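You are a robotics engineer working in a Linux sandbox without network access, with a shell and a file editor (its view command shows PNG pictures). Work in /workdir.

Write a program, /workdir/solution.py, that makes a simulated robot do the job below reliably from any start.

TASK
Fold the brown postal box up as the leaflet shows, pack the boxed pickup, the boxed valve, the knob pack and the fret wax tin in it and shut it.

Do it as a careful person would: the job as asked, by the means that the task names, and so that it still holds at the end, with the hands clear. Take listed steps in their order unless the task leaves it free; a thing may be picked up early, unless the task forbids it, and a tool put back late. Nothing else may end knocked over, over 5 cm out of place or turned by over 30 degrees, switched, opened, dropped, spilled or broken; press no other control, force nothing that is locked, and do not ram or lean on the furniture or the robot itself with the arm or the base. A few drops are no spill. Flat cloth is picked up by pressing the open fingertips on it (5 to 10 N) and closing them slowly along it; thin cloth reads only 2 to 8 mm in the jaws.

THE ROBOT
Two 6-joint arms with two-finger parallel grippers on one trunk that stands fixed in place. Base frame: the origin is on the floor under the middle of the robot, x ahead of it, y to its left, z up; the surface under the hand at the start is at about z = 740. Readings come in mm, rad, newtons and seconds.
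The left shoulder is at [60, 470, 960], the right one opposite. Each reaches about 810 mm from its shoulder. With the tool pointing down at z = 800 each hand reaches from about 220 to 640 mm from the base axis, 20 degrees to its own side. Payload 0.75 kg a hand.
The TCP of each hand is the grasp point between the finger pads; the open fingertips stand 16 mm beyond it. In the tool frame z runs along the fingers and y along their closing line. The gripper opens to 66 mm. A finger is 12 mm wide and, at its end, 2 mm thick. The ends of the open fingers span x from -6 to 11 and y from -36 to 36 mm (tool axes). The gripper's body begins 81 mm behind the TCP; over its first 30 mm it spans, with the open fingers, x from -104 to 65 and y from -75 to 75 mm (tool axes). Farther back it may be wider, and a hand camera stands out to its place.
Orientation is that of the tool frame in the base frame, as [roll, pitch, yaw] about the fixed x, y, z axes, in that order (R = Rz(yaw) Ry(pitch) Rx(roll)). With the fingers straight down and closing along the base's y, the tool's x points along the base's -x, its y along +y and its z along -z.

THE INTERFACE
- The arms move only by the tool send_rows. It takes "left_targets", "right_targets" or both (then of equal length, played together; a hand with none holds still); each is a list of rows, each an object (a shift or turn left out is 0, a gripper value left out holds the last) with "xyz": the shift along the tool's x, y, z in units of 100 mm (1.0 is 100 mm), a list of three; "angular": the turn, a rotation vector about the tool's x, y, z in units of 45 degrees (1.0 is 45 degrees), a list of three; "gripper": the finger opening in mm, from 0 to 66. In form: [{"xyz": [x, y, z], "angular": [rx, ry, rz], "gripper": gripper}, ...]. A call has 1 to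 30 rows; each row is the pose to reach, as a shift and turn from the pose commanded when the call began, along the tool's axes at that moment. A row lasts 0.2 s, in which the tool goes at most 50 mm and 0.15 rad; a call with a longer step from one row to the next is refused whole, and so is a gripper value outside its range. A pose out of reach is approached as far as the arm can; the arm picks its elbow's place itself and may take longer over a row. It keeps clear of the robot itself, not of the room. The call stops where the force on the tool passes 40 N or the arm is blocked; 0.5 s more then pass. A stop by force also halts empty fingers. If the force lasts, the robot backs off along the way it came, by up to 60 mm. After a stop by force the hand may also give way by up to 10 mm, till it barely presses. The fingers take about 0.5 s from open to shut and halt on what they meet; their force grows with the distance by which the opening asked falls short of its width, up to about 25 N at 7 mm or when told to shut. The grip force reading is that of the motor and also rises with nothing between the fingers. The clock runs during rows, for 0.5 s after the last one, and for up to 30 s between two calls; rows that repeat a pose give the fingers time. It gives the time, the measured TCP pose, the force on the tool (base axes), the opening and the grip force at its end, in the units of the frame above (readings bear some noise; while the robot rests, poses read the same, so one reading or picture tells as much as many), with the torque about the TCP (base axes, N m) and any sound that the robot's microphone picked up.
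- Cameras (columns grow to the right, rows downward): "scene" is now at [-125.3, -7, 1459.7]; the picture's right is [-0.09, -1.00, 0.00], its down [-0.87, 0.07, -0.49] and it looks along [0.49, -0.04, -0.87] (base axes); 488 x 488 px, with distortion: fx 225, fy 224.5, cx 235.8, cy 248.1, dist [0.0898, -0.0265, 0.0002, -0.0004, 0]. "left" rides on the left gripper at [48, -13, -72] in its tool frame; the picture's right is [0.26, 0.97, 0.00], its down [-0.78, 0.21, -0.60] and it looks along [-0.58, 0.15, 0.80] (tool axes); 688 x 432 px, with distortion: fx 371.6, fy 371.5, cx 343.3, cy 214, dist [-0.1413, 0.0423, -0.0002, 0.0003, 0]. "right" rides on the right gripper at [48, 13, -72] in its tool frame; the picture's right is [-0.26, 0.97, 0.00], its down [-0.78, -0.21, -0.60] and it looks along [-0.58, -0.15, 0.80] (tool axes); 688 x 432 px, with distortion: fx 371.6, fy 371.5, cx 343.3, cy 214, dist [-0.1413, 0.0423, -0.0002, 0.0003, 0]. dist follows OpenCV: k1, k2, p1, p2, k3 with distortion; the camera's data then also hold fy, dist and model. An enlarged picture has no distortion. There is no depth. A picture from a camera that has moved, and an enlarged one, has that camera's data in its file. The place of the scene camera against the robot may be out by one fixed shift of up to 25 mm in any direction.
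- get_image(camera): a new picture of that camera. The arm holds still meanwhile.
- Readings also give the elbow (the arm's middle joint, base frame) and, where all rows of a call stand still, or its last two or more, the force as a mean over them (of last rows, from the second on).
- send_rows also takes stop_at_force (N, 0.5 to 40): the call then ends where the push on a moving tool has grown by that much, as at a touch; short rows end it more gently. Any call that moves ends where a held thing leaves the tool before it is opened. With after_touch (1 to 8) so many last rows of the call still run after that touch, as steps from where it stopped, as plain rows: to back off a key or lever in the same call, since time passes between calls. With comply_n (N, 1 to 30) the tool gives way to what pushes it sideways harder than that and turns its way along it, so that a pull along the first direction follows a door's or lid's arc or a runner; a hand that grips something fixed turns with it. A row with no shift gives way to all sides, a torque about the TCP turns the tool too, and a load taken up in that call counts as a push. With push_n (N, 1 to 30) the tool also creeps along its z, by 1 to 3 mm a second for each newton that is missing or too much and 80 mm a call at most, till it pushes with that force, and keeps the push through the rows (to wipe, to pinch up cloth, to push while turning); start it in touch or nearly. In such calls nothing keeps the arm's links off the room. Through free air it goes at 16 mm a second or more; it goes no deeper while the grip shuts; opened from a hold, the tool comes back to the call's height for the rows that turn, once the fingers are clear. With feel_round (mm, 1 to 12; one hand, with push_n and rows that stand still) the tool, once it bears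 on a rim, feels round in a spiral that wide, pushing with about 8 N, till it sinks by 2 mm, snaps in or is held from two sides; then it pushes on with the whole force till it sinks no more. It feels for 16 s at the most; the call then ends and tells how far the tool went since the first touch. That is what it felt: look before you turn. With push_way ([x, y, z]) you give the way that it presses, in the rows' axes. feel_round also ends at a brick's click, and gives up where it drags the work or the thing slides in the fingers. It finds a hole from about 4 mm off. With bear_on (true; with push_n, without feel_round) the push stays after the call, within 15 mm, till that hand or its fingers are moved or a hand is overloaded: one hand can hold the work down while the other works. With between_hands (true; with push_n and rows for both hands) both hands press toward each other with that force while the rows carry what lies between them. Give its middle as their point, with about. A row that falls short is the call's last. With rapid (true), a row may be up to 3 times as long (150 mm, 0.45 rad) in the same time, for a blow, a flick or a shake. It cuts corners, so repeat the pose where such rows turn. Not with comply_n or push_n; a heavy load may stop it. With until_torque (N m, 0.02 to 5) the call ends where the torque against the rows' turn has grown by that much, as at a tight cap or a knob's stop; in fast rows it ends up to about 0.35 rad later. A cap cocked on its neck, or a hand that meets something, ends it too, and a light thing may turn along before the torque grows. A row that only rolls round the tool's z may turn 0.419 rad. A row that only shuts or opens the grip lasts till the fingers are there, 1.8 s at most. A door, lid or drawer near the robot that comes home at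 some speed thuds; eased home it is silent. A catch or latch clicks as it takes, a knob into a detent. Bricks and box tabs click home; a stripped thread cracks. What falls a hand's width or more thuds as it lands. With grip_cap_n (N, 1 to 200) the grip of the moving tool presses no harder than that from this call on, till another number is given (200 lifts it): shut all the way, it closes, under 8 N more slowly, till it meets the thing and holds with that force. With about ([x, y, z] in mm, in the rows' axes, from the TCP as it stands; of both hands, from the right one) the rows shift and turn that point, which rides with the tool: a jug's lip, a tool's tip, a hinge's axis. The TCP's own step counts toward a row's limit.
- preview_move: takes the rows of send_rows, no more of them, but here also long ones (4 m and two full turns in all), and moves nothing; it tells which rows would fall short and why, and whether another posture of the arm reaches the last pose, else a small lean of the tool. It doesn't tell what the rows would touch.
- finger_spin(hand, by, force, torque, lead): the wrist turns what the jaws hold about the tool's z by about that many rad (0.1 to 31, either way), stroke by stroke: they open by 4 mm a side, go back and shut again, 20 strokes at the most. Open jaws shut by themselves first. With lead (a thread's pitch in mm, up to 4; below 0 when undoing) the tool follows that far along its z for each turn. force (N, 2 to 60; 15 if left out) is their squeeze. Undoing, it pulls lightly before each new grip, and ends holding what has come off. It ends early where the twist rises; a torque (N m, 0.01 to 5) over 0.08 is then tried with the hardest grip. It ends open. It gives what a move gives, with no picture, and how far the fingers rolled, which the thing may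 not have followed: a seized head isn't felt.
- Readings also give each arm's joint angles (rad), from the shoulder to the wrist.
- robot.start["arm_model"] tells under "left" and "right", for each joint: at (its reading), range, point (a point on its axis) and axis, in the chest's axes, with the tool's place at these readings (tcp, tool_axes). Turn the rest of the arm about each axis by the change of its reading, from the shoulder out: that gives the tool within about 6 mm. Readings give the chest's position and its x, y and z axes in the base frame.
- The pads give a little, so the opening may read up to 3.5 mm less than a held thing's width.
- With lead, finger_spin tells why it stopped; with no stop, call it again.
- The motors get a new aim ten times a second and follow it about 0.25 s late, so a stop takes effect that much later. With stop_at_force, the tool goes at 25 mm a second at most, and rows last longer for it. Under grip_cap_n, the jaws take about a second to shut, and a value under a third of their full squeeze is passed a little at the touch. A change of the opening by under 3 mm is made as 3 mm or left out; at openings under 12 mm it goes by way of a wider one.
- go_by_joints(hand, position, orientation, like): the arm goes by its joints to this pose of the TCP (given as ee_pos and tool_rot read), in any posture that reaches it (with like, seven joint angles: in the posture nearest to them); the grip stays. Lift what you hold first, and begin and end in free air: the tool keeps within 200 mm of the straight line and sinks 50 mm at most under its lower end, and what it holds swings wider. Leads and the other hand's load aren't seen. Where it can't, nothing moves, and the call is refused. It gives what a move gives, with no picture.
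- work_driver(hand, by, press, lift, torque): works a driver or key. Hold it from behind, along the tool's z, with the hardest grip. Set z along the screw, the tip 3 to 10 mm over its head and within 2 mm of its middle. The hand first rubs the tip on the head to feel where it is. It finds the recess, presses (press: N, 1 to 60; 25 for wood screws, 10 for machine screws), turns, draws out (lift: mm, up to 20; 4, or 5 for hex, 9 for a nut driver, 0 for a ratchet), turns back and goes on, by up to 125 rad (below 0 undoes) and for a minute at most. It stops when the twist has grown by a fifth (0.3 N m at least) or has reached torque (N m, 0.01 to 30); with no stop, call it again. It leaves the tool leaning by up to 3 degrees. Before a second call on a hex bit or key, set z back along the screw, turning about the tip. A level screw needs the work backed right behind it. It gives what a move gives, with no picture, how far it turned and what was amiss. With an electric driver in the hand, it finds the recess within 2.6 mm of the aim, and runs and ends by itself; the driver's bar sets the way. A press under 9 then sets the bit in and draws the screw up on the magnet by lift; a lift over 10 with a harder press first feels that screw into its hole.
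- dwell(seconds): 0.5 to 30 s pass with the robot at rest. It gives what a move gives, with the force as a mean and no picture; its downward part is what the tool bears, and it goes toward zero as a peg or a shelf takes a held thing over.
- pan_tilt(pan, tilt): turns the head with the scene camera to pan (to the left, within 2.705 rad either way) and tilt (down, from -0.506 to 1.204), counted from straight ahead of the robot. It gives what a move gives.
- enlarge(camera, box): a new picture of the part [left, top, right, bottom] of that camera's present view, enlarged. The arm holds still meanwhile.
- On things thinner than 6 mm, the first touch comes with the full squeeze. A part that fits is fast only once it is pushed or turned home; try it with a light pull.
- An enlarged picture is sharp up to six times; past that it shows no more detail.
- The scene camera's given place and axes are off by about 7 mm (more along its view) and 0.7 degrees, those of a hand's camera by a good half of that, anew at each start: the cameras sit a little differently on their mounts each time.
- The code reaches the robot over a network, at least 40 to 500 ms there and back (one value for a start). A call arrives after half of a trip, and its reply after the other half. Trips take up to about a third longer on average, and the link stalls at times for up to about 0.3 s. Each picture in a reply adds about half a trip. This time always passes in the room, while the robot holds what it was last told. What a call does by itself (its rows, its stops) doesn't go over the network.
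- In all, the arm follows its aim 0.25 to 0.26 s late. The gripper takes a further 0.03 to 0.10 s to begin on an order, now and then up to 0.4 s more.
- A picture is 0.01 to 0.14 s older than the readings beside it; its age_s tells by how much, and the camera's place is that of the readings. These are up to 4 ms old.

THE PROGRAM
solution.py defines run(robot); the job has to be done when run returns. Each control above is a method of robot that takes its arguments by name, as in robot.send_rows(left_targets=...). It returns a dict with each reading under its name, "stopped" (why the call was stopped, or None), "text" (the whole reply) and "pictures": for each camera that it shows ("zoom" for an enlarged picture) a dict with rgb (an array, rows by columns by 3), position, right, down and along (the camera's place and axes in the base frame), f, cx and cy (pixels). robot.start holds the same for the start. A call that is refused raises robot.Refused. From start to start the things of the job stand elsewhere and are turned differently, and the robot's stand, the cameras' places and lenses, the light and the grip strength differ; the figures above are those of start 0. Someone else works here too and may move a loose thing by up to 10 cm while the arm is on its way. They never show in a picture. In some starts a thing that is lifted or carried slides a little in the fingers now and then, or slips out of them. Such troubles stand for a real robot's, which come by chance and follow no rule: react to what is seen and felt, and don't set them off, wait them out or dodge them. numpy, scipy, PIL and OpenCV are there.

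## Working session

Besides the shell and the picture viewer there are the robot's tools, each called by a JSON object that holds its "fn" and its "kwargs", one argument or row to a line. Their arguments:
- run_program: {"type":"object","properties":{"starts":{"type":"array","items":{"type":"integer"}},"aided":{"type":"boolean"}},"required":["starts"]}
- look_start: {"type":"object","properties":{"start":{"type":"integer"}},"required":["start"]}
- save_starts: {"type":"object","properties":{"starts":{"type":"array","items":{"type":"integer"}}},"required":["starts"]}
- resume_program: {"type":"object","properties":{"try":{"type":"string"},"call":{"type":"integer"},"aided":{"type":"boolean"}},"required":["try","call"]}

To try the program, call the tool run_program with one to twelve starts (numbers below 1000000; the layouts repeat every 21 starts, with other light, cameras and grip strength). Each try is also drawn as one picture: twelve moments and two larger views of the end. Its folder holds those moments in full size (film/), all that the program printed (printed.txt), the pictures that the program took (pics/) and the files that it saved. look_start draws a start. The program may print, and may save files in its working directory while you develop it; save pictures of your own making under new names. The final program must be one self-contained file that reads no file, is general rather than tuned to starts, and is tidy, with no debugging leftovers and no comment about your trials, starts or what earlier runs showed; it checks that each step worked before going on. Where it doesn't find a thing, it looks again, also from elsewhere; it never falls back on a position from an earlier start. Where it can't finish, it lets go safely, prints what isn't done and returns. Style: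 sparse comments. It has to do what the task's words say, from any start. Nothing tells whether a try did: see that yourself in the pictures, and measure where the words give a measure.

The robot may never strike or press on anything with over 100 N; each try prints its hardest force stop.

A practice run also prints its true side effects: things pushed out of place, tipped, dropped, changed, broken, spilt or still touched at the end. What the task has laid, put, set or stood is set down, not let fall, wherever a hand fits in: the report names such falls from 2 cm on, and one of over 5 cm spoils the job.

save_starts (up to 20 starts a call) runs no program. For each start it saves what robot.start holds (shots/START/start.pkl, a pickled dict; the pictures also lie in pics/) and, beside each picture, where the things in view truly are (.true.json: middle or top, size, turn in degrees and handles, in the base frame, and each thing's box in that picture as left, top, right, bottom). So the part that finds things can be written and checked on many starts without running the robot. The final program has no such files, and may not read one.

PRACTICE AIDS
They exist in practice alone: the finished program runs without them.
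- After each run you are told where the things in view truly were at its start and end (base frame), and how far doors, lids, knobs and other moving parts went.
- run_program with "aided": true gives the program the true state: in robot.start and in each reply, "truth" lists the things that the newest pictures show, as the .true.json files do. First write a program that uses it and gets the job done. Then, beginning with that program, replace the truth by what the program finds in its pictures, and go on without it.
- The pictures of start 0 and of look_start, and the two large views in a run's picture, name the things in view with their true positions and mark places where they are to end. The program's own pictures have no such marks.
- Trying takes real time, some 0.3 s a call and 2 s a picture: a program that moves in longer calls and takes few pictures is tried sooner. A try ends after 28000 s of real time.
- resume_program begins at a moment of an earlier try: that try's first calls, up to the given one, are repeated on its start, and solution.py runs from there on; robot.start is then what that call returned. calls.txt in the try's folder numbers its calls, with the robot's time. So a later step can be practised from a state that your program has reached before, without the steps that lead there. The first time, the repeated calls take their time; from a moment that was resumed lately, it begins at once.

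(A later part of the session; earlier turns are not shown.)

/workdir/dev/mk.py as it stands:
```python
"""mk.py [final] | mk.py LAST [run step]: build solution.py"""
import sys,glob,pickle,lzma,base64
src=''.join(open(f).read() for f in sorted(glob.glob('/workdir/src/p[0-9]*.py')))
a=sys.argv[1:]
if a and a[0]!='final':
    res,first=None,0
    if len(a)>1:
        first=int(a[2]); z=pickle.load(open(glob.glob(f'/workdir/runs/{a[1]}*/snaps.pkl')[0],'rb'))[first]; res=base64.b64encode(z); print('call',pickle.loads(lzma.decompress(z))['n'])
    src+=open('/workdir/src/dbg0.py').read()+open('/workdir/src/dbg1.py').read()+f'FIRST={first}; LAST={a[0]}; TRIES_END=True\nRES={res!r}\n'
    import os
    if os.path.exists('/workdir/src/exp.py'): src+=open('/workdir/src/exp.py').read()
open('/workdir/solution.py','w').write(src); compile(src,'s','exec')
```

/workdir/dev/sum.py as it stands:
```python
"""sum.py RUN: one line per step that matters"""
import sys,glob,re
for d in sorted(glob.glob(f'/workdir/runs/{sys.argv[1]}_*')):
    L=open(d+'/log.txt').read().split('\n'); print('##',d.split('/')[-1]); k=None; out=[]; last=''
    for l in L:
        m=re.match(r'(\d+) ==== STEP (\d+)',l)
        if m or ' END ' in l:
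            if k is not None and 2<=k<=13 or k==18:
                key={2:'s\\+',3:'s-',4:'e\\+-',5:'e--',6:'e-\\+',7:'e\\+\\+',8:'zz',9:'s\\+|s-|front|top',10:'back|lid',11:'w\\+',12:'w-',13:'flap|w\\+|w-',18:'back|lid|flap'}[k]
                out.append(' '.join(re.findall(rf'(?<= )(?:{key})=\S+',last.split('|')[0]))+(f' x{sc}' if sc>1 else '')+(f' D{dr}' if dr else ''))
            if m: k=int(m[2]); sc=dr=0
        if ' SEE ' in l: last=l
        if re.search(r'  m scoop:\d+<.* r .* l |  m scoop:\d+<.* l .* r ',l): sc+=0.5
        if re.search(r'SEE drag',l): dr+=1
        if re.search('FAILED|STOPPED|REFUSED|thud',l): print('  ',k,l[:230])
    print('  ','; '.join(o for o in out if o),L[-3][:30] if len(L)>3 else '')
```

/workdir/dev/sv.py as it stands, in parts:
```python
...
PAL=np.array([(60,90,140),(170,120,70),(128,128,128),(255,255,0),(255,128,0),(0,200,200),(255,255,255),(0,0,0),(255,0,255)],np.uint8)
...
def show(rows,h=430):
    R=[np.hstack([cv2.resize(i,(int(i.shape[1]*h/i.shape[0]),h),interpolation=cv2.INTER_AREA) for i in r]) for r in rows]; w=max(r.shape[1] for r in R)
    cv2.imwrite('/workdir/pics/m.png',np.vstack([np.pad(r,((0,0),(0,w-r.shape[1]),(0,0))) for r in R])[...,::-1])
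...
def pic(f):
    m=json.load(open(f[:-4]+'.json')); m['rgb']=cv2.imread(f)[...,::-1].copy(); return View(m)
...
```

```bash
cd /workdir/dev; cat stubs.py; echo "Packer.is_held=lambda s,h,i:True" >> stubs.py; for n in 21 24 27 29; do (timeout 280 python3 fake2.py $n > /tmp/f$n.txt 2>&1; grep -vE "\|" /tmp/f$n.txt | tail -3;  grep -E "drag|holds" /tmp/f$n.txt | cut -c1-170 | head -8) & if [ $n = 24 ]; then wait; fi; done; wait
```

```text
def _prep(s):
    T=truth(s.robot.start); s.box=replace(true_box(T),angles={}); s.scene=View(s.robot.start['pictures']['scene'])
    for n in s.items:
        if n in T: s.items[n]=s.items[n].but(xy=T[n]['centre'][:2],yaw=np.radians(T[n]['yaw']))
        else: print('missing',n); s.items[n]=s.items[n].but(xy=(697,225),yaw=1.7)
    for h in HANDS: s.anchor(h,s.aside_pose(h).p,DOWN); s.settle(h)
    s.headroom=distances((GRID[...,0]>max(620,max(i.xy[0] for i in s.items.values() if abs(i.xy[1])<280 or i.xy[0]<500)+30))&(abs(GRID[...,1]+20)<230)|(GRID[...,1]<-600)|(GRID[...,1]>530))
class FV:
    def __init__(v,s): v.s=s
    def flat(v):
        m=(GRID[...,0]>290)&(GRID[...,0]<800)&(v.s.headroom>0)&(raster(v.s.box.corners()+[i.corners()[0] for i in v.s.items.values()])==0); return np.where(m,MAT,BROWN)
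def _survey(s): s.aside(); return FV(s)
def _see(s,expected=None,doubts=None,hand=None):
    s.box=s.box.but({c:max(s.box.angles.get(c,0),16 if sys._getframe(1).f_code.co_name=='scoop' else 0) for c in doubts or {}}).but(expected); return s.box
Job.probe=lambda s:None
def _slide(s,hand,name,xy,f=Job.slide):
    f(s,hand,name,xy); s.items[name]=s.items[name].but(xy=s.pose(hand).p[:2]); print('slid',name,s.items[name].xy)
def _carry(s,hand,name,goal,height,f=Job.carry):
    a=s.items[name].xy; c=s.plan_carry(hand,s.items[name],*goal())[0]; STATE['skip']=name; r=f(s,hand,name,goal,height); STATE['skip']=None; s.items[name]=s.items[name].but(yaw=np.arctan2(*s.pose(hand).R[1::-1,0])) if np.any(a!=s.items[name].xy) else s.items[name]; print('carry',name,a,s.items[name].xy,round(c,1),r); return r
def _drag(s,f=Job.drag): f(s); s.box=s.box.but(xy=s.box.xy+DRIFT*[1,np.sign(np.cos(s.box.yaw))])
DRIFT=np.array([float(x) for x in os.environ.get('DRIFT','0,0').split(',')])
Job.prepare=_prep; Job.survey=_survey; Job.see_box=_see; Job.find=lambda s,v,n,within=0:s.items[n]; Job.look=lambda s,h:None; Job.slide=_slide; Job.carry=_carry; Job.drag=_drag
Job.check_pinch=lambda s,h:None; Job.opening=lambda s,h:s.pose(h).grip+1 if s.pose(h).grip>1 else (s.items[STATE['skip']].size[1] if STATE.get('skip') else 2)
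_m0=Rig.move
def _m1(s,*a,**k):
    STATE['box']=s.box; STATE['items']={n:i for n,i in s.items.items() if n!=STATE.get('skip')}; s.heard+=['click']*2; _m0(s,*a,**k)
Rig.move=_m1
_steps=Job.steps
if 'ONLY' in os.environ: Job.steps=lambda s:[x for i,x in enumerate(_steps(s)) if i in eval(os.environ['ONLY'])]
if 'AT' in os.environ:
    def _sq(s): 
        g=s.work_place(); d=np.array(eval(os.environ['AT']),float); w=np.sign(np.cos(g.yaw)); s.box=s.box.but(xy=g.xy+d[:2]*[1,w],yaw=g.yaw+np.radians(d[2])*w)
    Job.square_up=_sq
if 'REC' in os.environ:
    REC={}; _m2=Rig.move; _att=Job.attempt
    def _a2(s,name,step): STATE['step']=STATE.get('step',-1)+1; return _att(s,name,step)
    def _m3(s,ways,**k):
        f=sys._getframe(1)
        while f.f_code.co_name in('reach','swing','transit'): f=f.f_back
        tag=f'{f.f_code.co_name}:{f.f_lineno}'
        for h,w in ways.items():
            for P in (w if isinstance(w,list) else [w]):
                l=s.box.local(P.tcp)
                if abs(l[1])<345 and f.f_code.co_name not in('aside','park','aim_at','drag') and not (f.f_code.co_name=='carry' and abs(l[1])>100): REC.setdefault(STATE['step'],[]).append((tag,h,l,s.box.R.T@P.R))
        _m2(s,ways,**k); pickle.dump(REC,open('/tmp/rec.pkl','wb'))
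    Rig.move=_m3; Job.attempt=_a2
Bench.probe=lambda s:None
Bench.inhand=lambda s,h,n:None
carry fret wax tin [518. 368.] [372. -55.] 1.3 None
The box is folded, packed and shut.
calls 335 rows 2886
carry fret wax tin [578. 310.] [372. -55.] 0.7 None
The box is folded, packed and shut.
calls 331 rows 2847
carry fret wax tin [316. 314.] [458. -14.] 1.2 None
The box is folded, packed and shut.
calls 318 rows 2769
carry fret wax tin [376. 438.] [372. -55.] 1.4 None
The box is folded, packed and shut.
calls 324 rows 2834
```

```bash
cd /workdir/dev; python3 mk.py 18
```

```text
(no output)
```

{"fn": "run_program", "kwargs": {
  "starts": [42,45,48,50,51,55,60,61],
  "aided": true
}}

```text
start 42: the program ran to its end; ended at 869 s after 516 calls; force stops 0; side effects: none; picture: runs/051_start42/film.png
truly, at the start (base frame, mm): brown postal box middle [436.0, -85.0, 741.0], turned 2.0 degrees; boxed pickup middle [492.0, -532.0, 752.0], turned 61.0 degrees; brown postal box inside top [436.0, -83.0, 743.0], turned 2.0 degrees; boxed valve middle [292.0, -380.0, 753.0], turned 47.0 degrees; knob pack middle [282.0, 264.0, 751.0], turned 91.0 degrees; fret wax tin middle [428.0, 317.0, 750.0], turned -113.0 degrees; brown postal box inner wall middle [443.0, -252.0, 741.0], turned to -0.0 degrees (shut 90.0, open 0.0); brown postal box wall top middle [442.0, -223.0, 741.0], turned to -0.0 degrees (shut 90.0, open 0.0); brown postal box front wall middle [440.0, -193.0, 741.0], turned to -0.0 degrees (shut 90.0, open 0.0); brown postal box left front ear middle [317.0, -197.0, 741.0], turned to -0.0 degrees (shut 90.0, open 0.0); brown postal box right front ear middle [563.0, -188.0, 741.0], turned to -0.0 degrees (shut 90.0, open 0.0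); brown postal box left back ear middle [309.0, 18.0, 741.0], turned to 0.0 degrees (shut 90.0, open 0.0); brown postal box left lid wing middle [316.0, 125.0, 741.0], turned to 0.0 degrees (shut 90.0, open 0.0); brown postal box left side middle [313.0, -90.0, 741.0], turned to 0.0 degrees (shut 90.0, open 0.0); brown postal box back wall middle [432.0, 23.0, 741.0], turned to -0.0 degrees (shut 90.0, open 0.0); brown postal box lid middle [428.0, 126.0, 741.0], turned to 0.0 degrees (shut 90.0, open 0.0)
truly, at the end (base frame, mm): brown postal box middle [436.0, -85.0, 741.0], turned 2.0 degrees; boxed pickup middle [492.0, -532.0, 752.0], turned 61.0 degrees; brown postal box inside top [436.0, -83.0, 743.0], turned 2.0 degrees; boxed valve middle [292.0, -380.0, 753.0], turned 47.0 degrees; knob pack middle [369.0, 445.0, 751.0], turned 121.0 degrees; fret wax tin middle [428.0, 317.0, 750.0], turned -113.0 degrees; brown postal box lid flap middle [424.0, 225.0, 741.0], turned to 0.0 degrees (shut 90.0, open 0.0); brown postal box lid middle [428.0, 126.0, 741.0], turned to 0.0 degrees (shut 90.0, open 0.0); brown postal box right lid wing middle [540.0, 134.0, 741.0], turned to 0.0 degrees (shut 90.0, open 0.0); brown postal box left lid wing middle [316.0, 125.0, 741.0], turned to 0.0 degrees (shut 90.0, open 0.0); brown postal box inner wall middle [443.0, -252.0, 741.0], turned to -0.0 degrees (shut 90.0, open 0.0); brown postal box back wall middle [432.0, 23.0, 741.0], turned to -0.0 degrees (shut 90.0, open 0.0); brown postal box left front ear middle [317.0, -197.0, 741.0], turned to -0.0 degrees (shut 90.0, open 0.0); brown postal box right back ear middle [555.0, 27.0, 741.0], turned to 0.0 degrees (shut 90.0, open 0.0); brown postal box wall top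 middle [442.0, -223.0, 741.0], turned to -0.0 degrees (shut 90.0, open 0.0); brown postal box front wall middle [440.0, -193.0, 741.0], turned to -0.0 degrees (shut 90.0, open 0.0)
truly, parts that move: brown postal box inner wall turns from 90 (shut) to 0 (open) degrees: -0 at the start, -0 to -0 on the way, -0 at the end; brown postal box wall top turns from 90 (shut) to 0 (open) degrees: -0 at the start, -0 to -0 on the way, -0 at the end; brown postal box front wall turns from 90 (shut) to 0 (open) degrees: -0 at the start, -0 to -0 on the way, -0 at the end; brown postal box left front ear turns from 90 (shut) to 0 (open) degrees: -0 at the start, -0 to -0 on the way, -0 at the end; brown postal box right front ear turns from 90 (shut) to 0 (open) degrees: -0 at the start, -0 to -0 on the way, -0 at the end; brown postal box left back ear turns from 90 (shut) to 0 (open) degrees: 0 at the start, 0 to 0 on the way, 0 at the end; brown postal box left lid wing turns from 90 (shut) to 0 (open) degrees: 0 at the start, 0 to 0 on the way, 0 at the end; brown postal box left side turns from 90 (shut) to 0 (open) degrees: 0 at the start, 0 to 0 on the way, 0 at the end
make room: things are still in the way
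make room: things are still in the way
make room: things are still in the way
make room: things are still in the way
GAVE UP at 1 make room

start 45: the program ran to its end; ended at 1257 s after 535 calls; force stops 0; side effects: none; picture: runs/051_start45/film.png
truly, at the start (base frame, mm): brown postal box middle [465.0, -158.0, 741.0], turned 27.0 degrees; boxed pickup middle [532.0, -537.0, 752.0], turned -63.0 degrees; brown postal box inside top [464.0, -156.0, 743.0], turned 27.0 degrees; boxed valve middle [689.0, -369.0, 753.0], turned -19.0 degrees; knob pack middle [398.0, 324.0, 751.0], turned 23.0 degrees; fret wax tin middle [514.0, 255.0, 750.0], turned 178.0 degrees; brown postal box left front ear middle [404.0, -310.0, 741.0], turned to -0.0 degrees (shut 90.0, open 0.0); brown postal box front wall middle [514.0, -254.0, 741.0], turned to -0.0 degrees (shut 90.0, open 0.0); brown postal box wall top middle [528.0, -281.0, 741.0], turned to -0.0 degrees (shut 90.0, open 0.0); brown postal box inner wall middle [541.0, -307.0, 741.0], turned to -0.0 degrees (shut 90.0, open 0.0); brown postal box left side middle [355.0, -214.0, 741.0], turned to 0.0 degrees (shut 90.0, open 0.0); brown postal box right front ear middle [623.0, -198.0, 741.0], turned to -0.0 degrees (shut 90.0, open 0.0); brown postal box lid flap middle [325.0, 118.0, 741.0], turned to 0.0 degrees (shut 90.0, open 0.0); brown postal box left lid wing middle [268.0, -18.0, 741.0], turned to 0.0 degrees (shut 90.0, open 0.0); brown postal box left back ear middle [307.0, -118.0, 741.0], turned to 0.0 degrees (shut 90.0, open 0.0); brown postal box right side middle [575.0, -102.0, 741.0], turned to 0.0 degrees (shut 90.0, open 0.0)
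truly, at the end (base frame, mm): brown postal box middle [407.0, -27.0, 741.0], turned 0.0 degrees; fret wax tin middle [363.0, -54.0, 753.0], turned 115.0 degrees; brown postal box wall top middle [407.0, -105.0, 795.0], turned to 78.4 degrees (shut 90.0, open 0.0); brown postal box left front ear middle [339.0, -105.0, 768.0], turned to 89.6 degrees (shut 90.0, open 0.0); brown postal box front wall middle [407.0, -108.0, 768.0], turned to 89.6 degrees (shut 90.0, open 0.0); brown postal box inner wall middle [407.0, -101.0, 770.0], turned to 100.7 degrees (shut 90.0, open 0.0); brown postal box lid flap middle [407.0, -97.0, 766.0], turned to 85.3 degrees (shut 90.0, open 0.0); brown postal box left back ear middle [339.0, 52.0, 768.0], turned to 89.5 degrees (shut 90.0, open 0.0); brown postal box back wall middle [407.0, 56.0, 768.0], turned to 87.9 degrees (shut 90.0, open 0.0)
truly, parts that move: brown postal box left front ear turns from 90 (shut) to 0 (open) degrees: -0 at the start, -43.1 to 156.3 on the way, 89.6 at the end; brown postal box front wall turns from 90 (shut) to 0 (open) degrees: -0 at the start, -0.1 to 90.5 on the way, 89.6 at the end; brown postal box wall top turns from 90 (shut) to 0 (open) degrees: -0 at the start, -0.1 to 80.2 on the way, 78.4 at the end; brown postal box inner wall turns from 90 (shut) to 0 (open) degrees: -0 at the start, -0 to 126.3 on the way, 100.7 at the end; brown postal box left side turns from 90 (shut) to 0 (open) degrees: 0 at the start, 0 to 150.6 on the way, 89.7 at the end; brown postal box right front ear turns from 90 (shut) to 0 (open) degrees: -0 at the start, -23.1 to 156 on the way, 89.6 at the end; brown postal box lid flap turns from 90 (shut) to 0 (open) degrees: 0 at the start, -22.5 to 131.6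 on the way, 85.3 at the end; brown postal box left lid wing turns from 90 (shut) to 0 (open) degrees: 0 at the start, 0 to 142.8 on the way, 88.1 at the end
ALL DONE

start 48: the program ran to its end; ended at 1538 s after 660 calls; force stops 0; side effects: none; picture: runs/051_start48/film.png
truly, at the start (base frame, mm): brown postal box middle [435.0, 65.0, 741.0], turned 156.0 degrees; boxed pickup middle [389.0, -360.0, 752.0], turned -29.0 degrees; brown postal box inside top [434.0, 64.0, 743.0], turned 156.0 degrees; boxed valve middle [619.0, -367.0, 753.0], turned -23.0 degrees; knob pack middle [534.0, 439.0, 751.0], turned -97.0 degrees; fret wax tin middle [316.0, 314.0, 750.0], turned 108.0 degrees; brown postal box right front ear middle [365.0, 213.0, 741.0], turned to -0.0 degrees (shut 90.0, open 0.0); brown postal box lid middle [350.0, -129.0, 741.0], turned to 0.0 degrees (shut 90.0, open 0.0); brown postal box wall top middle [490.0, 192.0, 741.0], turned to -0.0 degrees (shut 90.0, open 0.0); brown postal box inner wall middle [501.0, 219.0, 741.0], turned to -0.0 degrees (shut 90.0, open 0.0); brown postal box front wall middle [478.0, 164.0, 741.0], turned to -0.0 degrees (shut 90.0, open 0.0); brown postal box right lid wing middle [246.0, -87.0, 741.0], turned to 0.0 degrees (shut 90.0, open 0.0); brown postal box back wall middle [391.0, -34.0, 741.0], turned to -0.0 degrees (shut 90.0, open 0.0); brown postal box lid flap middle [311.0, -219.0, 741.0], turned to 0.0 degrees (shut 90.0, open 0.0); brown postal box right side middle [322.0, 114.0, 741.0], turned to 0.0 degrees (shut 90.0, open 0.0); brown postal box left lid wing middle [452.0, -177.0, 741.0], turned to 0.0 degrees (shut 90.0, open 0.0)
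truly, at the end (base frame, mm): brown postal box middle [407.0, 34.0, 741.0], turned -180.0 degrees; fret wax tin middle [449.0, -10.0, 753.0], turned -132.0 degrees; brown postal box wall top middle [406.0, 112.0, 795.0], turned to 83.4 degrees (shut 90.0, open 0.0); brown postal box front wall middle [406.0, 115.0, 768.0], turned to 89.5 degrees (shut 90.0, open 0.0); brown postal box inner wall middle [406.0, 108.0, 769.0], turned to 95.7 degrees (shut 90.0, open 0.0); brown postal box lid flap middle [406.0, 104.0, 766.0], turned to 85.6 degrees (shut 90.0, open 0.0); brown postal box right back ear middle [340.0, -45.0, 768.0], turned to 89.5 degrees (shut 90.0, open 0.0); brown postal box back wall middle [407.0, -49.0, 768.0], turned to 88.2 degrees (shut 90.0, open 0.0)
truly, parts that move: brown postal box right front ear turns from 90 (shut) to 0 (open) degrees: -0 at the start, -48.7 to 156.1 on the way, 89.6 at the end; brown postal box lid turns from 90 (shut) to 0 (open) degrees: 0 at the start, -1.1 to 94.3 on the way, 94.3 at the end; brown postal box wall top turns from 90 (shut) to 0 (open) degrees: -0 at the start, -0.1 to 85.5 on the way, 83.4 at the end; brown postal box inner wall turns from 90 (shut) to 0 (open) degrees: -0 at the start, -0 to 128.3 on the way, 95.7 at the end; brown postal box front wall turns from 90 (shut) to 0 (open) degrees: -0 at the start, -0.1 to 90.5 on the way, 89.5 at the end; brown postal box right lid wing turns from 90 (shut) to 0 (open) degrees: 0 at the start, -0.6 to 143.4 on the way, 88.1 at the end; brown postal box back wall turns from 90 (shut) to 0 (open) degrees: -0 at the start, -1.6 to 90.5 on the way, 88.2 at the end; brown postal box lid flap turns from 90 (shut) to 0 (open) degrees: 0 at the start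, -23.4 to 132.3 on the way, 85.6 at the end
find the box and calibrate: the box was moved during the calibration
find the box and calibrate: the box was moved during the calibration
find the box and calibrate: the box was moved during the calibration
ALL DONE

start 50: the program ran to its end; ended at 1131 s after 515 calls; force stops 0; side effects: none; picture: runs/051_start50/film.png
truly, at the start (base frame, mm): brown postal box middle [381.0, -117.0, 741.0], turned 23.0 degrees; boxed pickup middle [345.0, -386.0, 752.0], turned -25.0 degrees; brown postal box inside top [381.0, -116.0, 743.0], turned 23.0 degrees; boxed valve middle [643.0, -366.0, 753.0], turned 38.0 degrees; knob pack middle [697.0, 224.0, 751.0], turned 97.0 degrees; fret wax tin middle [392.0, 325.0, 750.0], turned -159.0 degrees; brown postal box right lid wing middle [399.0, 124.0, 741.0], turned to 0.0 degrees (shut 90.0, open 0.0); brown postal box lid middle [297.0, 77.0, 741.0], turned to -0.0 degrees (shut 90.0, open 0.0); brown postal box right back ear middle [451.0, 30.0, 741.0], turned to 0.0 degrees (shut 90.0, open 0.0); brown postal box lid flap middle [258.0, 167.0, 741.0], turned to 0.0 degrees (shut 90.0, open 0.0); brown postal box front wall middle [424.0, -217.0, 741.0], turned to -0.0 degrees (shut 90.0, open 0.0); brown postal box wall top middle [436.0, -244.0, 741.0], turned to -0.0 degrees (shut 90.0, open 0.0); brown postal box left front ear middle [311.0, -265.0, 741.0], turned to -0.0 degrees (shut 90.0, open 0.0); brown postal box left side middle [268.0, -166.0, 741.0], turned to 0.0 degrees (shut 90.0, open 0.0); brown postal box back wall middle [338.0, -18.0, 741.0], turned to -0.0 degrees (shut 90.0, open 0.0); brown postal box inner wall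 middle [448.0, -271.0, 741.0], turned to -0.0 degrees (shut 90.0, open 0.0)
truly, at the end (base frame, mm): brown postal box middle [405.0, -35.0, 741.0], turned 0.0 degrees; fret wax tin middle [360.0, -62.0, 753.0], turned -40.0 degrees; brown postal box wall top middle [405.0, -113.0, 795.0], turned to 80.0 degrees (shut 90.0, open 0.0); brown postal box front wall middle [405.0, -117.0, 768.0], turned to 89.6 degrees (shut 90.0, open 0.0); brown postal box inner wall middle [405.0, -110.0, 770.0], turned to 99.1 degrees (shut 90.0, open 0.0); brown postal box lid flap middle [405.0, -105.0, 766.0], turned to 85.1 degrees (shut 90.0, open 0.0); brown postal box back wall middle [405.0, 48.0, 768.0], turned to 87.8 degrees (shut 90.0, open 0.0)
truly, parts that move: brown postal box right lid wing turns from 90 (shut) to 0 (open) degrees: 0 at the start, 0 to 145.8 on the way, 88.1 at the end; brown postal box lid turns from 90 (shut) to 0 (open) degrees: -0 at the start, -0.2 to 94.7 on the way, 94.7 at the end; brown postal box right back ear turns from 90 (shut) to 0 (open) degrees: 0 at the start, -25.6 to 151.6 on the way, 87.6 at the end; brown postal box lid flap turns from 90 (shut) to 0 (open) degrees: 0 at the start, -23.6 to 130.9 on the way, 85.1 at the end; brown postal box front wall turns from 90 (shut) to 0 (open) degrees: -0 at the start, -0.1 to 90.5 on the way, 89.6 at the end; brown postal box wall top turns from 90 (shut) to 0 (open) degrees: -0 at the start, -0.2 to 82.1 on the way, 80 at the end; brown postal box left front ear turns from 90 (shut) to 0 (open) degrees: -0 at the start, -45.4 to 157.1 on the way, 89.6 at the end; brown postal box left side turns from 90 (shut) to 0 (open) degrees: 0 at the start, 0 to 151 on the way, 89.7 at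 the end
ALL DONE

start 51: the program ran to its end; ended at 1106 s after 504 calls; force stops 0; side effects: none; picture: runs/051_start51/film.png
truly, at the start (base frame, mm): brown postal box middle [444.0, -95.0, 741.0], turned 8.0 degrees; boxed pickup middle [516.0, -432.0, 752.0], turned 54.0 degrees; brown postal box inside top [444.0, -93.0, 743.0], turned 8.0 degrees; boxed valve middle [452.0, -350.0, 753.0], turned -175.0 degrees; knob pack middle [547.0, 350.0, 751.0], turned -88.0 degrees; fret wax tin middle [415.0, 296.0, 750.0], turned -13.0 degrees; brown postal box left lid wing middle [302.0, 102.0, 741.0], turned to 0.0 degrees (shut 90.0, open 0.0); brown postal box lid middle [414.0, 114.0, 741.0], turned to 0.0 degrees (shut 90.0, open 0.0); brown postal box left back ear middle [307.0, -6.0, 741.0], turned to 0.0 degrees (shut 90.0, open 0.0); brown postal box back wall middle [428.0, 12.0, 741.0], turned to -0.0 degrees (shut 90.0, open 0.0); brown postal box lid flap middle [400.0, 212.0, 741.0], turned to 0.0 degrees (shut 90.0, open 0.0); brown postal box left front ear middle [337.0, -219.0, 741.0], turned to -0.0 degrees (shut 90.0, open 0.0); brown postal box left side middle [322.0, -112.0, 741.0], turned to 0.0 degrees (shut 90.0, open 0.0); brown postal box right lid wing middle [525.0, 134.0, 741.0], turned to 0.0 degrees (shut 90.0, open 0.0); brown postal box right back ear middle [550.0, 29.0, 741.0], turned to 0.0 degrees (shut 90.0, open 0.0); brown postal box front wall middle [459.0, -202.0, 741.0], turned to -0.0 degrees (shut 90.0, open 0.0)
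truly, at the end (base frame, mm): brown postal box middle [418.0, -25.0, 741.0], turned 0.0 degrees; fret wax tin middle [372.0, -55.0, 753.0], turned 105.0 degrees; brown postal box wall top middle [417.0, -104.0, 795.0], turned to 78.5 degrees (shut 90.0, open 0.0); brown postal box left front ear middle [350.0, -103.0, 768.0], turned to 89.6 degrees (shut 90.0, open 0.0); brown postal box front wall middle [417.0, -107.0, 768.0], turned to 89.6 degrees (shut 90.0, open 0.0); brown postal box inner wall middle [417.0, -100.0, 770.0], turned to 100.6 degrees (shut 90.0, open 0.0); brown postal box lid flap middle [417.0, -95.0, 766.0], turned to 85.1 degrees (shut 90.0, open 0.0); brown postal box left back ear middle [351.0, 54.0, 768.0], turned to 89.5 degrees (shut 90.0, open 0.0); brown postal box back wall middle [418.0, 57.0, 768.0], turned to 87.7 degrees (shut 90.0, open 0.0)
truly, parts that move: brown postal box left lid wing turns from 90 (shut) to 0 (open) degrees: 0 at the start, -0.1 to 143.4 on the way, 88.1 at the end; brown postal box lid turns from 90 (shut) to 0 (open) degrees: 0 at the start, -0.7 to 94.7 on the way, 94.7 at the end; brown postal box left back ear turns from 90 (shut) to 0 (open) degrees: 0 at the start, -55.2 to 153.1 on the way, 89.5 at the end; brown postal box back wall turns from 90 (shut) to 0 (open) degrees: -0 at the start, -1.7 to 90.5 on the way, 87.7 at the end; brown postal box lid flap turns from 90 (shut) to 0 (open) degrees: 0 at the start, -23.9 to 131.1 on the way, 85.1 at the end; brown postal box left front ear turns from 90 (shut) to 0 (open) degrees: -0 at the start, -55.3 to 157.5 on the way, 89.6 at the end; brown postal box left side turns from 90 (shut) to 0 (open) degrees: 0 at the start, 0 to 154 on the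 way, 89.7 at the end; brown postal box right lid wing turns from 90 (shut) to 0 (open) degrees: 0 at the start, 0 to 145.5 on the way, 88.1 at the end
ALL DONE

start 55: the program ran to its end; ended at 1230 s after 546 calls; force stops 0; side effects: none; picture: runs/051_start55/film.png
truly, at the start (base frame, mm): brown postal box middle [395.0, -166.0, 741.0], turned 29.0 degrees; boxed pickup middle [306.0, -493.0, 752.0], turned -126.0 degrees; brown postal box inside top [394.0, -164.0, 743.0], turned 29.0 degrees; boxed valve middle [434.0, -445.0, 753.0], turned 13.0 degrees; knob pack middle [417.0, 361.0, 751.0], turned 60.0 degrees; fret wax tin middle [574.0, 140.0, 750.0], turned -140.0 degrees; brown postal box left front ear middle [339.0, -319.0, 741.0], turned to -0.0 degrees (shut 90.0, open 0.0); brown postal box inner wall middle [476.0, -313.0, 741.0], turned to -0.0 degrees (shut 90.0, open 0.0); brown postal box wall top middle [462.0, -287.0, 741.0], turned to -0.0 degrees (shut 90.0, open 0.0); brown postal box front wall middle [447.0, -261.0, 741.0], turned to -0.0 degrees (shut 90.0, open 0.0); brown postal box lid middle [294.0, 20.0, 741.0], turned to 0.0 degrees (shut 90.0, open 0.0); brown postal box lid flap middle [246.0, 106.0, 741.0], turned to 0.0 degrees (shut 90.0, open 0.0); brown postal box left side middle [287.0, -225.0, 741.0], turned to 0.0 degrees (shut 90.0, open 0.0); brown postal box right lid wing middle [391.0, 77.0, 741.0], turned to 0.0 degrees (shut 90.0, open 0.0); brown postal box left lid wing middle [194.0, -32.0, 741.0], turned to 0.0 degrees (shut 90.0, open 0.0); brown postal box back wall middle [343.0, -71.0, 741.0], turned to -0.0 degrees (shut 90.0, open 0.0)
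truly, at the end (base frame, mm): brown postal box middle [407.0, -17.0, 741.0], turned -1.0 degrees; fret wax tin middle [362.0, -43.0, 753.0], turned -171.0 degrees; brown postal box wall top middle [406.0, -96.0, 795.0], turned to 78.2 degrees (shut 90.0, open 0.0); brown postal box left front ear middle [339.0, -94.0, 768.0], turned to 89.6 degrees (shut 90.0, open 0.0); brown postal box front wall middle [406.0, -99.0, 768.0], turned to 89.6 degrees (shut 90.0, open 0.0); brown postal box inner wall middle [406.0, -92.0, 770.0], turned to 100.8 degrees (shut 90.0, open 0.0); brown postal box lid flap middle [406.0, -87.0, 766.0], turned to 85.2 degrees (shut 90.0, open 0.0); brown postal box left back ear middle [341.0, 62.0, 768.0], turned to 89.5 degrees (shut 90.0, open 0.0); brown postal box back wall middle [408.0, 66.0, 768.0], turned to 87.9 degrees (shut 90.0, open 0.0)
truly, parts that move: brown postal box left front ear turns from 90 (shut) to 0 (open) degrees: -0 at the start, -48 to 157 on the way, 89.6 at the end; brown postal box inner wall turns from 90 (shut) to 0 (open) degrees: -0 at the start, -0 to 131 on the way, 100.8 at the end; brown postal box wall top turns from 90 (shut) to 0 (open) degrees: -0 at the start, -0.1 to 80.2 on the way, 78.2 at the end; brown postal box front wall turns from 90 (shut) to 0 (open) degrees: -0 at the start, -0.1 to 90.5 on the way, 89.6 at the end; brown postal box lid turns from 90 (shut) to 0 (open) degrees: 0 at the start, -1.6 to 94.6 on the way, 94.6 at the end; brown postal box lid flap turns from 90 (shut) to 0 (open) degrees: 0 at the start, -23.6 to 131.3 on the way, 85.2 at the end; brown postal box left side turns from 90 (shut) to 0 (open) degrees: 0 at the start, 0 to 151.8 on the way, 89.7 at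 the end; brown postal box right lid wing turns from 90 (shut) to 0 (open) degrees: 0 at the start, 0 to 145.4 on the way, 88.1 at the end
pack the boxed pickup: the thing is not in the fingers
ALL DONE

start 60: the program ran to its end; ended at 1308 s after 538 calls; force stops 0; side effects: none; picture: runs/051_start60/film.png
truly, at the start (base frame, mm): brown postal box middle [405.0, 0.0, 741.0], turned 21.0 degrees; boxed pickup middle [563.0, -388.0, 752.0], turned -151.0 degrees; brown postal box inside top [404.0, 1.0, 743.0], turned 21.0 degrees; boxed valve middle [399.0, -364.0, 753.0], turned -116.0 degrees; knob pack middle [602.0, 240.0, 751.0], turned -64.0 degrees; fret wax tin middle [454.0, 378.0, 750.0], turned 112.0 degrees; brown postal box back wall middle [367.0, 101.0, 741.0], turned to -0.0 degrees (shut 90.0, open 0.0); brown postal box lid middle [330.0, 198.0, 741.0], turned to -0.0 degrees (shut 90.0, open 0.0); brown postal box left back ear middle [252.0, 57.0, 741.0], turned to 0.0 degrees (shut 90.0, open 0.0); brown postal box left lid wing middle [224.0, 161.0, 741.0], turned to 0.0 degrees (shut 90.0, open 0.0); brown postal box right lid wing middle [434.0, 240.0, 741.0], turned to 0.0 degrees (shut 90.0, open 0.0); brown postal box right back ear middle [482.0, 144.0, 741.0], turned to 0.0 degrees (shut 90.0, open 0.0); brown postal box lid flap middle [295.0, 290.0, 741.0], turned to 0.0 degrees (shut 90.0, open 0.0); brown postal box left front ear middle [328.0, -144.0, 741.0], turned to -0.0 degrees (shut 90.0, open 0.0); brown postal box left side middle [290.0, -44.0, 741.0], turned to 0.0 degrees (shut 90.0, open 0.0); brown postal box right side middle [520.0, 43.0, 741.0], turned to 0.0 degrees (shut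 90.0, open 0.0)
truly, at the end (base frame, mm): brown postal box middle [409.0, -29.0, 741.0], turned -1.0 degrees; fret wax tin middle [366.0, -54.0, 753.0], turned -161.0 degrees; brown postal box wall top middle [408.0, -108.0, 795.0], turned to 80.0 degrees (shut 90.0, open 0.0); brown postal box front wall middle [408.0, -111.0, 768.0], turned to 89.6 degrees (shut 90.0, open 0.0); brown postal box inner wall middle [408.0, -104.0, 770.0], turned to 99.1 degrees (shut 90.0, open 0.0); brown postal box lid flap middle [408.0, -100.0, 766.0], turned to 85.5 degrees (shut 90.0, open 0.0); brown postal box back wall middle [410.0, 53.0, 768.0], turned to 88.1 degrees (shut 90.0, open 0.0)
truly, parts that move: brown postal box back wall turns from 90 (shut) to 0 (open) degrees: -0 at the start, -1.5 to 90.5 on the way, 88.1 at the end; brown postal box lid turns from 90 (shut) to 0 (open) degrees: -0 at the start, -0.1 to 94.4 on the way, 94.4 at the end; brown postal box left back ear turns from 90 (shut) to 0 (open) degrees: 0 at the start, -54.7 to 152.4 on the way, 89.5 at the end; brown postal box left lid wing turns from 90 (shut) to 0 (open) degrees: 0 at the start, 0 to 143.1 on the way, 88.1 at the end; brown postal box right lid wing turns from 90 (shut) to 0 (open) degrees: 0 at the start, 0 to 145 on the way, 88.1 at the end; brown postal box right back ear turns from 90 (shut) to 0 (open) degrees: 0 at the start, -24.5 to 152.3 on the way, 87.8 at the end; brown postal box lid flap turns from 90 (shut) to 0 (open) degrees: 0 at the start, -22.8 to 131.3 on the way, 85.5 at the end; brown postal box left front ear turns from 90 (shut) to 0 (open) degrees: -0 at the start, -54.7 to 156.5 on the way, 89.6 at the end
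ALL DONE

start 61: the program ran to its end; ended at 1173 s after 506 calls; force stops 0; side effects: none; picture: runs/051_start61/film.png
truly, at the start (base frame, mm): brown postal box middle [390.0, -38.0, 741.0], turned 9.0 degrees; boxed pickup middle [339.0, -355.0, 752.0], turned -54.0 degrees; brown postal box inside top [390.0, -37.0, 743.0], turned 9.0 degrees; boxed valve middle [447.0, -406.0, 753.0], turned 4.0 degrees; knob pack middle [554.0, 209.0, 751.0], turned -66.0 degrees; fret wax tin middle [512.0, 415.0, 750.0], turned -96.0 degrees; brown postal box inner wall middle [415.0, -204.0, 741.0], turned to -0.0 degrees (shut 90.0, open 0.0); brown postal box wall top middle [411.0, -175.0, 741.0], turned to -0.0 degrees (shut 90.0, open 0.0); brown postal box front wall middle [406.0, -145.0, 741.0], turned to -0.0 degrees (shut 90.0, open 0.0); brown postal box lid middle [358.0, 170.0, 741.0], turned to 0.0 degrees (shut 90.0, open 0.0); brown postal box left front ear middle [285.0, -163.0, 741.0], turned to -0.0 degrees (shut 90.0, open 0.0); brown postal box back wall middle [373.0, 69.0, 741.0], turned to -0.0 degrees (shut 90.0, open 0.0); brown postal box left lid wing middle [246.0, 157.0, 741.0], turned to 0.0 degrees (shut 90.0, open 0.0); brown postal box left back ear middle [252.0, 49.0, 741.0], turned to 0.0 degrees (shut 90.0, open 0.0); brown postal box lid flap middle [343.0, 268.0, 741.0], turned to 0.0 degrees (shut 90.0, open 0.0); brown postal box right lid wing middle [468.0, 191.0, 741.0], turned to 0.0 degrees (shut 90.0, open 0.0)
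truly, at the end (base frame, mm): brown postal box middle [412.0, -27.0, 741.0], turned 1.0 degrees; fret wax tin middle [368.0, -54.0, 753.0], turned -7.0 degrees; brown postal box wall top middle [413.0, -106.0, 795.0], turned to 79.7 degrees (shut 90.0, open 0.0); brown postal box front wall middle [413.0, -109.0, 768.0], turned to 89.6 degrees (shut 90.0, open 0.0); brown postal box inner wall middle [413.0, -102.0, 770.0], turned to 99.4 degrees (shut 90.0, open 0.0); brown postal box lid flap middle [413.0, -97.0, 766.0], turned to 85.1 degrees (shut 90.0, open 0.0); brown postal box left back ear middle [344.0, 50.0, 768.0], turned to 89.7 degrees (shut 90.0, open 0.0); brown postal box back wall middle [411.0, 55.0, 768.0], turned to 87.8 degrees (shut 90.0, open 0.0)
truly, parts that move: brown postal box inner wall turns from 90 (shut) to 0 (open) degrees: -0 at the start, -0 to 124.8 on the way, 99.4 at the end; brown postal box wall top turns from 90 (shut) to 0 (open) degrees: -0 at the start, -0.1 to 81.4 on the way, 79.7 at the end; brown postal box front wall turns from 90 (shut) to 0 (open) degrees: -0 at the start, -0.1 to 90.5 on the way, 89.6 at the end; brown postal box lid turns from 90 (shut) to 0 (open) degrees: 0 at the start, -2.1 to 94.7 on the way, 94.7 at the end; brown postal box left front ear turns from 90 (shut) to 0 (open) degrees: -0 at the start, -41.4 to 156.7 on the way, 89.6 at the end; brown postal box back wall turns from 90 (shut) to 0 (open) degrees: -0 at the start, -1.5 to 90.5 on the way, 87.8 at the end; brown postal box left lid wing turns from 90 (shut) to 0 (open) degrees: 0 at the start, -0.1 to 143.6 on the way, 88.1 at the end; brown postal box left back ear turns from 90 (shut) to 0 (open) degrees: 0 at the start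, -41.4 to 152.7 on the way, 89.7 at the end
ALL DONE
```

```bash
cd /workdir/dev
python3 sum.py 051; sed -n 18,60p ../runs/051_start42/log.txt | cut -c1-190; head -22 ../runs/051_start48/log.txt | grep -v "  m " | cut -c1-200
```

```text
## 051_start42
   1 175 FAILED things are still in the way | clear_way:1076
   1 288 FAILED things are still in the way | clear_way:1076
   1 401 FAILED things are still in the way | clear_way:1076
   1 514 FAILED things are still in the way | clear_way:1076
    515 END t=869
## 051_start45
   s+=87 D3; s-=90; e+-=93 D2; e--=91; e-+=90(88); e++=90(88); s+=90 s-=90 front=89 top=86(79); back=42 lid=4; w+=85; w-=86; flap=79 w+=85 w-=86; back=88 lid=89 534 END t=1256
## 051_start48
   0 51 FAILED the box was moved during the calibration | prepare:910
   0 102 FAILED the box was moved during the calibration | prepare:910
   0 153 FAILED the box was moved during the calibration | prepare:910
   s+=87 D2; s-=91; e+-=92(90) D3; e--=92(90); e-+=90(88); e++=89(86); s+=90 s-=90 front=89 top=86(84); back=42 lid=4; w+=86; w-=85; flap=79 w+=86 w-=85; back=88 lid=89 659 END t=1537
## 051_start50
   s+=87 D4; s-=90; e+-=91 D2; e--=90; e-+=89; e++=90(88); s+=90 s-=90 front=89 top=86(80); back=41 lid=4; w+=86; w-=86; flap=79 w+=86 w-=86; back=87 lid=90 514 END t=1131
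## 051_start51
   s+=87(85) D2; s-=91(89); e+-=89 D3; e--=94(92); e-+=89(87); e++=91(88); s+=90 s-=90 front=89 top=85(79); back=42 lid=3; w+=86; w-=87; flap=79 w+=86 w-=87; back=87 lid=90 503 END t=1106
## 051_start55
   14 409 STOPPED stopped in row 4 (right hand): the held thing left the tool; the commanded pose is now the measured one move:255<bring:1022<carry:1000<pack:1104
   14 413 FAILED the thing is not in the fingers | pack:1104 carry:1000 bring:1025
   s+=88 D3; s-=90; e+-=91 D3; e--=93(91); e-+=90(88); e++=90(88); s+=90 s-=90 front=89 top=86(79); back=42 lid=4; w+=85; w-=86; flap=79 w+=85 w-=86; back=88 lid=90 545 END t=1229
## 051_start60
   s+=87 D2; s-=92; e+-=91; e--=91; e-+=88 D3; e++=91(88); s+=90 s-=90 front=89 top=86(80); back=41 lid=5; w+=84; w-=86; flap=79 w+=84 w-=86; back=87 lid=90 537 END t=1306
## 051_start61
   9 293 STOPPED stopped in row 13 (right hand): the held thing left the tool; the commanded pose is now the measured one move:255<roll_front:1281<fold_front:1312<logged:1575
   s+=88 D2; s-=89; e+-=92 D2; e--=91; e-+=89(87); e++=90(87); s+=90 s-=90 front=89 top=86(80); back=41 lid=4; w+=85; w-=87; flap=78 w+=85 w-=87; back=87 lid=90 505 END t=1173
53 ==== STEP 1 make room t=120 cpu=10
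55 SEE clear_way:1070<logged:1575 [431.  -88.7] 1.9 err[-5.2 -3.8] -0.3  
55 FIND clear_way:1071<logged:1575 boxed pickup [ 485.5 -536.7] 61 true [ 492. -532.  752.] 61
55 FIND clear_way:1071<logged:1575 boxed valve [ 286.1 -383. ] 46 true [ 292. -380.  753.] 47
55 FIND clear_way:1071<logged:1575 knob pack [279.3 261.2] 90 true [282. 264. 751.] 91
55 FIND clear_way:1071<logged:1575 fret wax tin [427. 313.] 0 true [428. 317. 750.] 67
57   m transit:286<swing:745 l [-140.  351.  112.] e[ 1.2 -1.   0.8] g65.9/66 F[-2.  3.  2.]
58 FIND aim_at:969<carry:985 knob pack [278.7 260.6] 90 true [282. 264. 751.] 91
59   m carry:990<set_aside:1063 l [-141.  339.   46.] e[ 1.6 -0.6  0.8] g61.8/62 F[-3.  5.  3.]
60   m carry:991<set_aside:1063 l [-140.  354.    9.] e[-0.6 -0.5 -0.1] g61.8/62 F[ 0. -2.  2.]
61   m carry:993<set_aside:1063 l [-140.  354.    9.] e[-0.   0.2 -0.6] g40.2/0 F[-0. -1.  7.]
63   m carry:998<set_aside:1063 l [-140.  354.   17.] e[-0.3  0.4 -0.2] g40.2/0 F[ 2. -3. -6.]
64   m bring:1022<carry:1000 l [-140.  354.   57.] e[ 0.6 -1.4 -1.1] g40.2/0 F[-0.  0. -6.]
65   m transit:286<bring:1023 l [-45. 530.  57.] e[-0.4 -0.1  0.6] g40.2/0 F[ 4. -1. -4.]
66 SEE carry:1001<set_aside:1063 [431.  -88.7] 1.9 err[-5.2 -3.8] -0.3  
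67   m lower:1029<carry:1003 l [-45. 530.  57.] e[-1.   0.7  0.6] g40.2/0 F[ 3. -2. -3.]
68   m lower:1030<carry:1003 l [-45. 530.  11.] e[-0.1  0.2 -0.2] g40.2/0 F[-1. -1.  3.]
69   m let_go:1035<carry:1013 l [-45. 530.  11.] e[ 0.1  1.1 -0.9] g46.2/46 F[-2.  0.  2.]
70   m let_go:1036<carry:1013 l [-41. 522.  84.] e[ 0.5 -1.2 -0.9] g46.2/46 F[-0.  1. -5.]
71   m swing:744<aside:753 l [-41. 522. 120.] e[ 1.2 -1.2 -0.9] g46.2/46 F[-0.  1. -5.]
74 SEE clear_way:1070<logged:1575 [431.  -88.7] 1.9 err[-5.2 -3.8] -0.3  
74 FIND clear_way:1071<logged:1575 boxed pickup [ 485.6 -536.7] 61 true [ 492. -532.  752.] 61
74 FIND clear_way:1071<logged:1575 boxed valve [ 286.1 -383. ] 47 true [ 292. -380.  753.] 47
74 FIND clear_way:1071<logged:1575 knob pack [367.5 440.5] 120 true [369. 445. 751.] 121
74 FIND clear_way:1071<logged:1575 fret wax tin [427.1 313. ] 0 true [428. 317. 750.] 67
76   m transit:286<swing:745 l [ 13. 399. 112.] e[ 0.5 -0.9  0.2] g65.9/66 F[-8.  4.  0.]
77 FIND aim_at:969<carry:985 fret wax tin None true [428. 317. 750.] 67
78   m swing:744<aside:753 l [ 13. 399. 120.] e[ 0.3 -1.1 -0.8] g65.9/66 F[ 1. -0. -4.]
81 SEE clear_way:1070<logged:1575 [431.  -88.7] 1.9 err[-5.2 -3.8] -0.3  
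81 FIND clear_way:1071<logged:1575 boxed pickup [ 485.6 -536.7] 61 true [ 492. -532.  752.] 61
81 FIND clear_way:1071<logged:1575 boxed valve [ 286.1 -383. ] 47 true [ 292. -380.  753.] 47
81 FIND clear_way:1071<logged:1575 knob pack [367.5 440.5] 120 true [369. 445. 751.] 121
81 FIND clear_way:1071<logged:1575 fret wax tin [427.1 313. ] 0 true [428. 317. 750.] 67
83   m transit:286<swing:745 l [ 13. 399. 112.] e[-0.6  0.  -1.4] g65.9/66 F[-8.  3. -0.]
84 FIND aim_at:969<carry:985 fret wax tin None true [428. 317. 750.] 67
85   m swing:744<aside:753 l [ 13. 399. 120.] e[-0.2 -0.2 -2.7] g65.9/66 F[ 1. -0. -5.]
88 SEE clear_way:1070<logged:1575 [431.  -88.7] 1.9 err[-5.2 -3.8] -0.3  
88 FIND clear_way:1071<logged:1575 boxed pickup [ 485.5 -536.8] 61 true [ 492. -532.  752.] 61
88 FIND clear_way:1071<logged:1575 boxed valve [ 286.1 -383. ] 47 true [ 292. -380.  753.] 47
88 FIND clear_way:1071<logged:1575 knob pack [367.5 440.5] 120 true [369. 445. 751.] 121
88 FIND clear_way:1071<logged:1575 fret wax tin [427.1 313. ] 0 true [428. 317. 750.] 67
90   m transit:286<swing:745 l [ 13. 399. 112.] e[ 0.   1.2 -1.2] g65.9/66 F[-8.  4.  0.]
91 FIND aim_at:969<carry:985 fret wax tin None true [428. 317. 750.] 67
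0 ==== STEP 0 find the box and calibrate t=0 cpu=0
6 SEE prepare:902<logged:1575 [444.5  54.2] 155.9 err[  9.9 -11. ] -0.5  
51 SEE prepare:909<logged:1575 [442.6  50.4] 155.9 err[  8.  -14.8] -0.6  
51 FAILED the box was moved during the calibration | prepare:910
57 SEE prepare:902<logged:1575 [444.5  54.2] 155.9 err[  9.9 -11. ] -0.5  
```

```bash
cd /workdir/dev; awk '$1>=402 && $1<=445' ../runs/051_start55/log.txt | cut -c1-170 | grep -v "swing\|let_go"; python3 - <<'E'
from sv import *
import os
run='/workdir/runs/051_start42'
calls=[int(l.split()[0]) for l in open(run+'/calls.txt') if l.split()[-1] in('enlarge','get_image')]
P=sorted(glob.glob(run+'/pics/*.png'),key=lambda f:int(os.path.basename(f).split('_')[0])); M=dict(zip(calls[::-1],P[::-1]))
V=[pic(M[k]) for k in (77,58)]; print(M[77])
for v in V[:1]:
    for x,y in ((335,130),(335,100),(50,30),(300,330)): print(v.picture['rgb'][y,x],v.tint[y,x]*100)
show([[x for v in V for x in (v.picture['rgb'],PAL[v.labels])]],h=250)
E
```

```text
403 FIND aim_at:969<carry:985 boxed pickup [ 305.5 -495.7] 54 true [ 306. -493.  752.] 54
404   m carry:990<pack:1104 r [ -89. -458.   46.] e[1.  1.1 0.5] g56.0/56 F[-5. -1.  3.]
405   m carry:991<pack:1104 r [ -98. -470.    9.] e[0.7 0.1 0.6] g56.0/56 F[1. 1. 3.]
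406   m carry:993<pack:1104 r [ -98. -470.    9.] e[ 0.4 -0.8 -0. ] g35.3/0 F[-0. -0.  7.]
408   m carry:998<pack:1104 r [ -98. -470.   17.] e[-1.4 -0.3 -0.2] g35.3/0 F[ 2.  1. -6.]
409 STOPPED stopped in row 4 (right hand): the held thing left the tool; the commanded pose is now the measured one move:255<bring:1022<carry:1000<pack:1104
411   m bring:1022<carry:1000 r [ -98. -470.  100.] e[1.1 0.3 0.3] g0.0/0 F[ 1.  1. -4.]
413   m transit:286<bring:1023 r [ 48.  10. 100.] e[ 0.9  0.7 -1.8] g0.0/0 F[-8. -7.  0.]
413 FAILED the thing is not in the fingers | pack:1104 carry:1000 bring:1025
414   m withdraw:775 r [ 48.  -9. 146.] e[ 0.  -0.5 -3.9] g0.0/0 F[10.  9. -0.]
418 FIND find_anywhere:935<pack:1089 boxed pickup [ 307.6 -493.5] 54 true [ 309. -491.  752.] 55
419 SEE pack:1095<logged:1575 [405.4 -26.3] -0.2 err[ 0.4 -3.7] -0.0 back=0 lid=0 
422 FIND aim_at:969<carry:985 boxed pickup [ 308.  -493.7] 54 true [ 309. -491.  752.] 55
423   m carry:990<pack:1104 r [ -87. -456.   46.] e[0.8 1.8 1.2] g56.0/56 F[1. 1. 2.]
424   m carry:991<pack:1104 r [ -96. -468.    9.] e[1.1 0.5 0.7] g56.0/56 F[1. 1. 3.]
425   m carry:993<pack:1104 r [ -96. -468.    9.] e[-0.1 -0.2 -0.6] g35.3/0 F[-2.  1.  9.]
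427   m carry:998<pack:1104 r [ -96. -468.   17.] e[-0.6 -0.6 -0.5] g35.3/0 F[ 3. -0. -7.]
428   m bring:1022<carry:1000 r [ -96. -468.  100.] e[ 1.3  0.4 -1.4] g35.3/0 F[-0.  0. -7.]
430   m transit:286<bring:1023 r [ 48.  10. 100.] e[ 0.4  0.2 -3.9] g35.3/0 F[-8. -8. -1.]
431 SEE carry:1001<pack:1104 [405.3 -26.3] -0.2 err[ 0.1 -3.7] -0.1 back=0 lid=0 
432   m lower:1029<carry:1003 r [ 48.  10. 100.] e[-0.4  1.4 -3.7] g35.3/0 F[3. 0. 2.]
433   m lower:1030<carry:1003 r [48. 10. 11.] e[-0.4  1.5  1.2] g35.3/0 F[-3. -3.  8.]
439 FIND find_anywhere:935<pack:1089 boxed pickup [457.3 -13.2] 89 true [452. -11. 755.] 90
440 SEE pack:1095<logged:1575 [407.4 -24.4] 0.2 err[ 0.  -3.7] -0.1 back=0(2) lid=0 
440 ==== STEP 15 pack the boxed valve t=1008 cpu=52
441 FIND find_anywhere:935<pack:1089 boxed valve [ 434.2 -448.3] 13 true [ 434. -445.  753.] 13
442 SEE pack:1095<logged:1575 [407.4 -24.4] 0.2 err[ 0.1 -3.7] -0.1 back=0(2) lid=0 
445 FIND aim_at:969<carry:985 boxed valve [ 433.3 -447.9] 13 true [ 434. -445.  753.] 13
/workdir/runs/051_start42/pics/098_left.png
[107  78   0] [35.7 26.4]
[255 213  74] [31.7 24.4]
[197 151 100] [20.3 10.7]
[75 91 95] [-6.9 -1.5]
```

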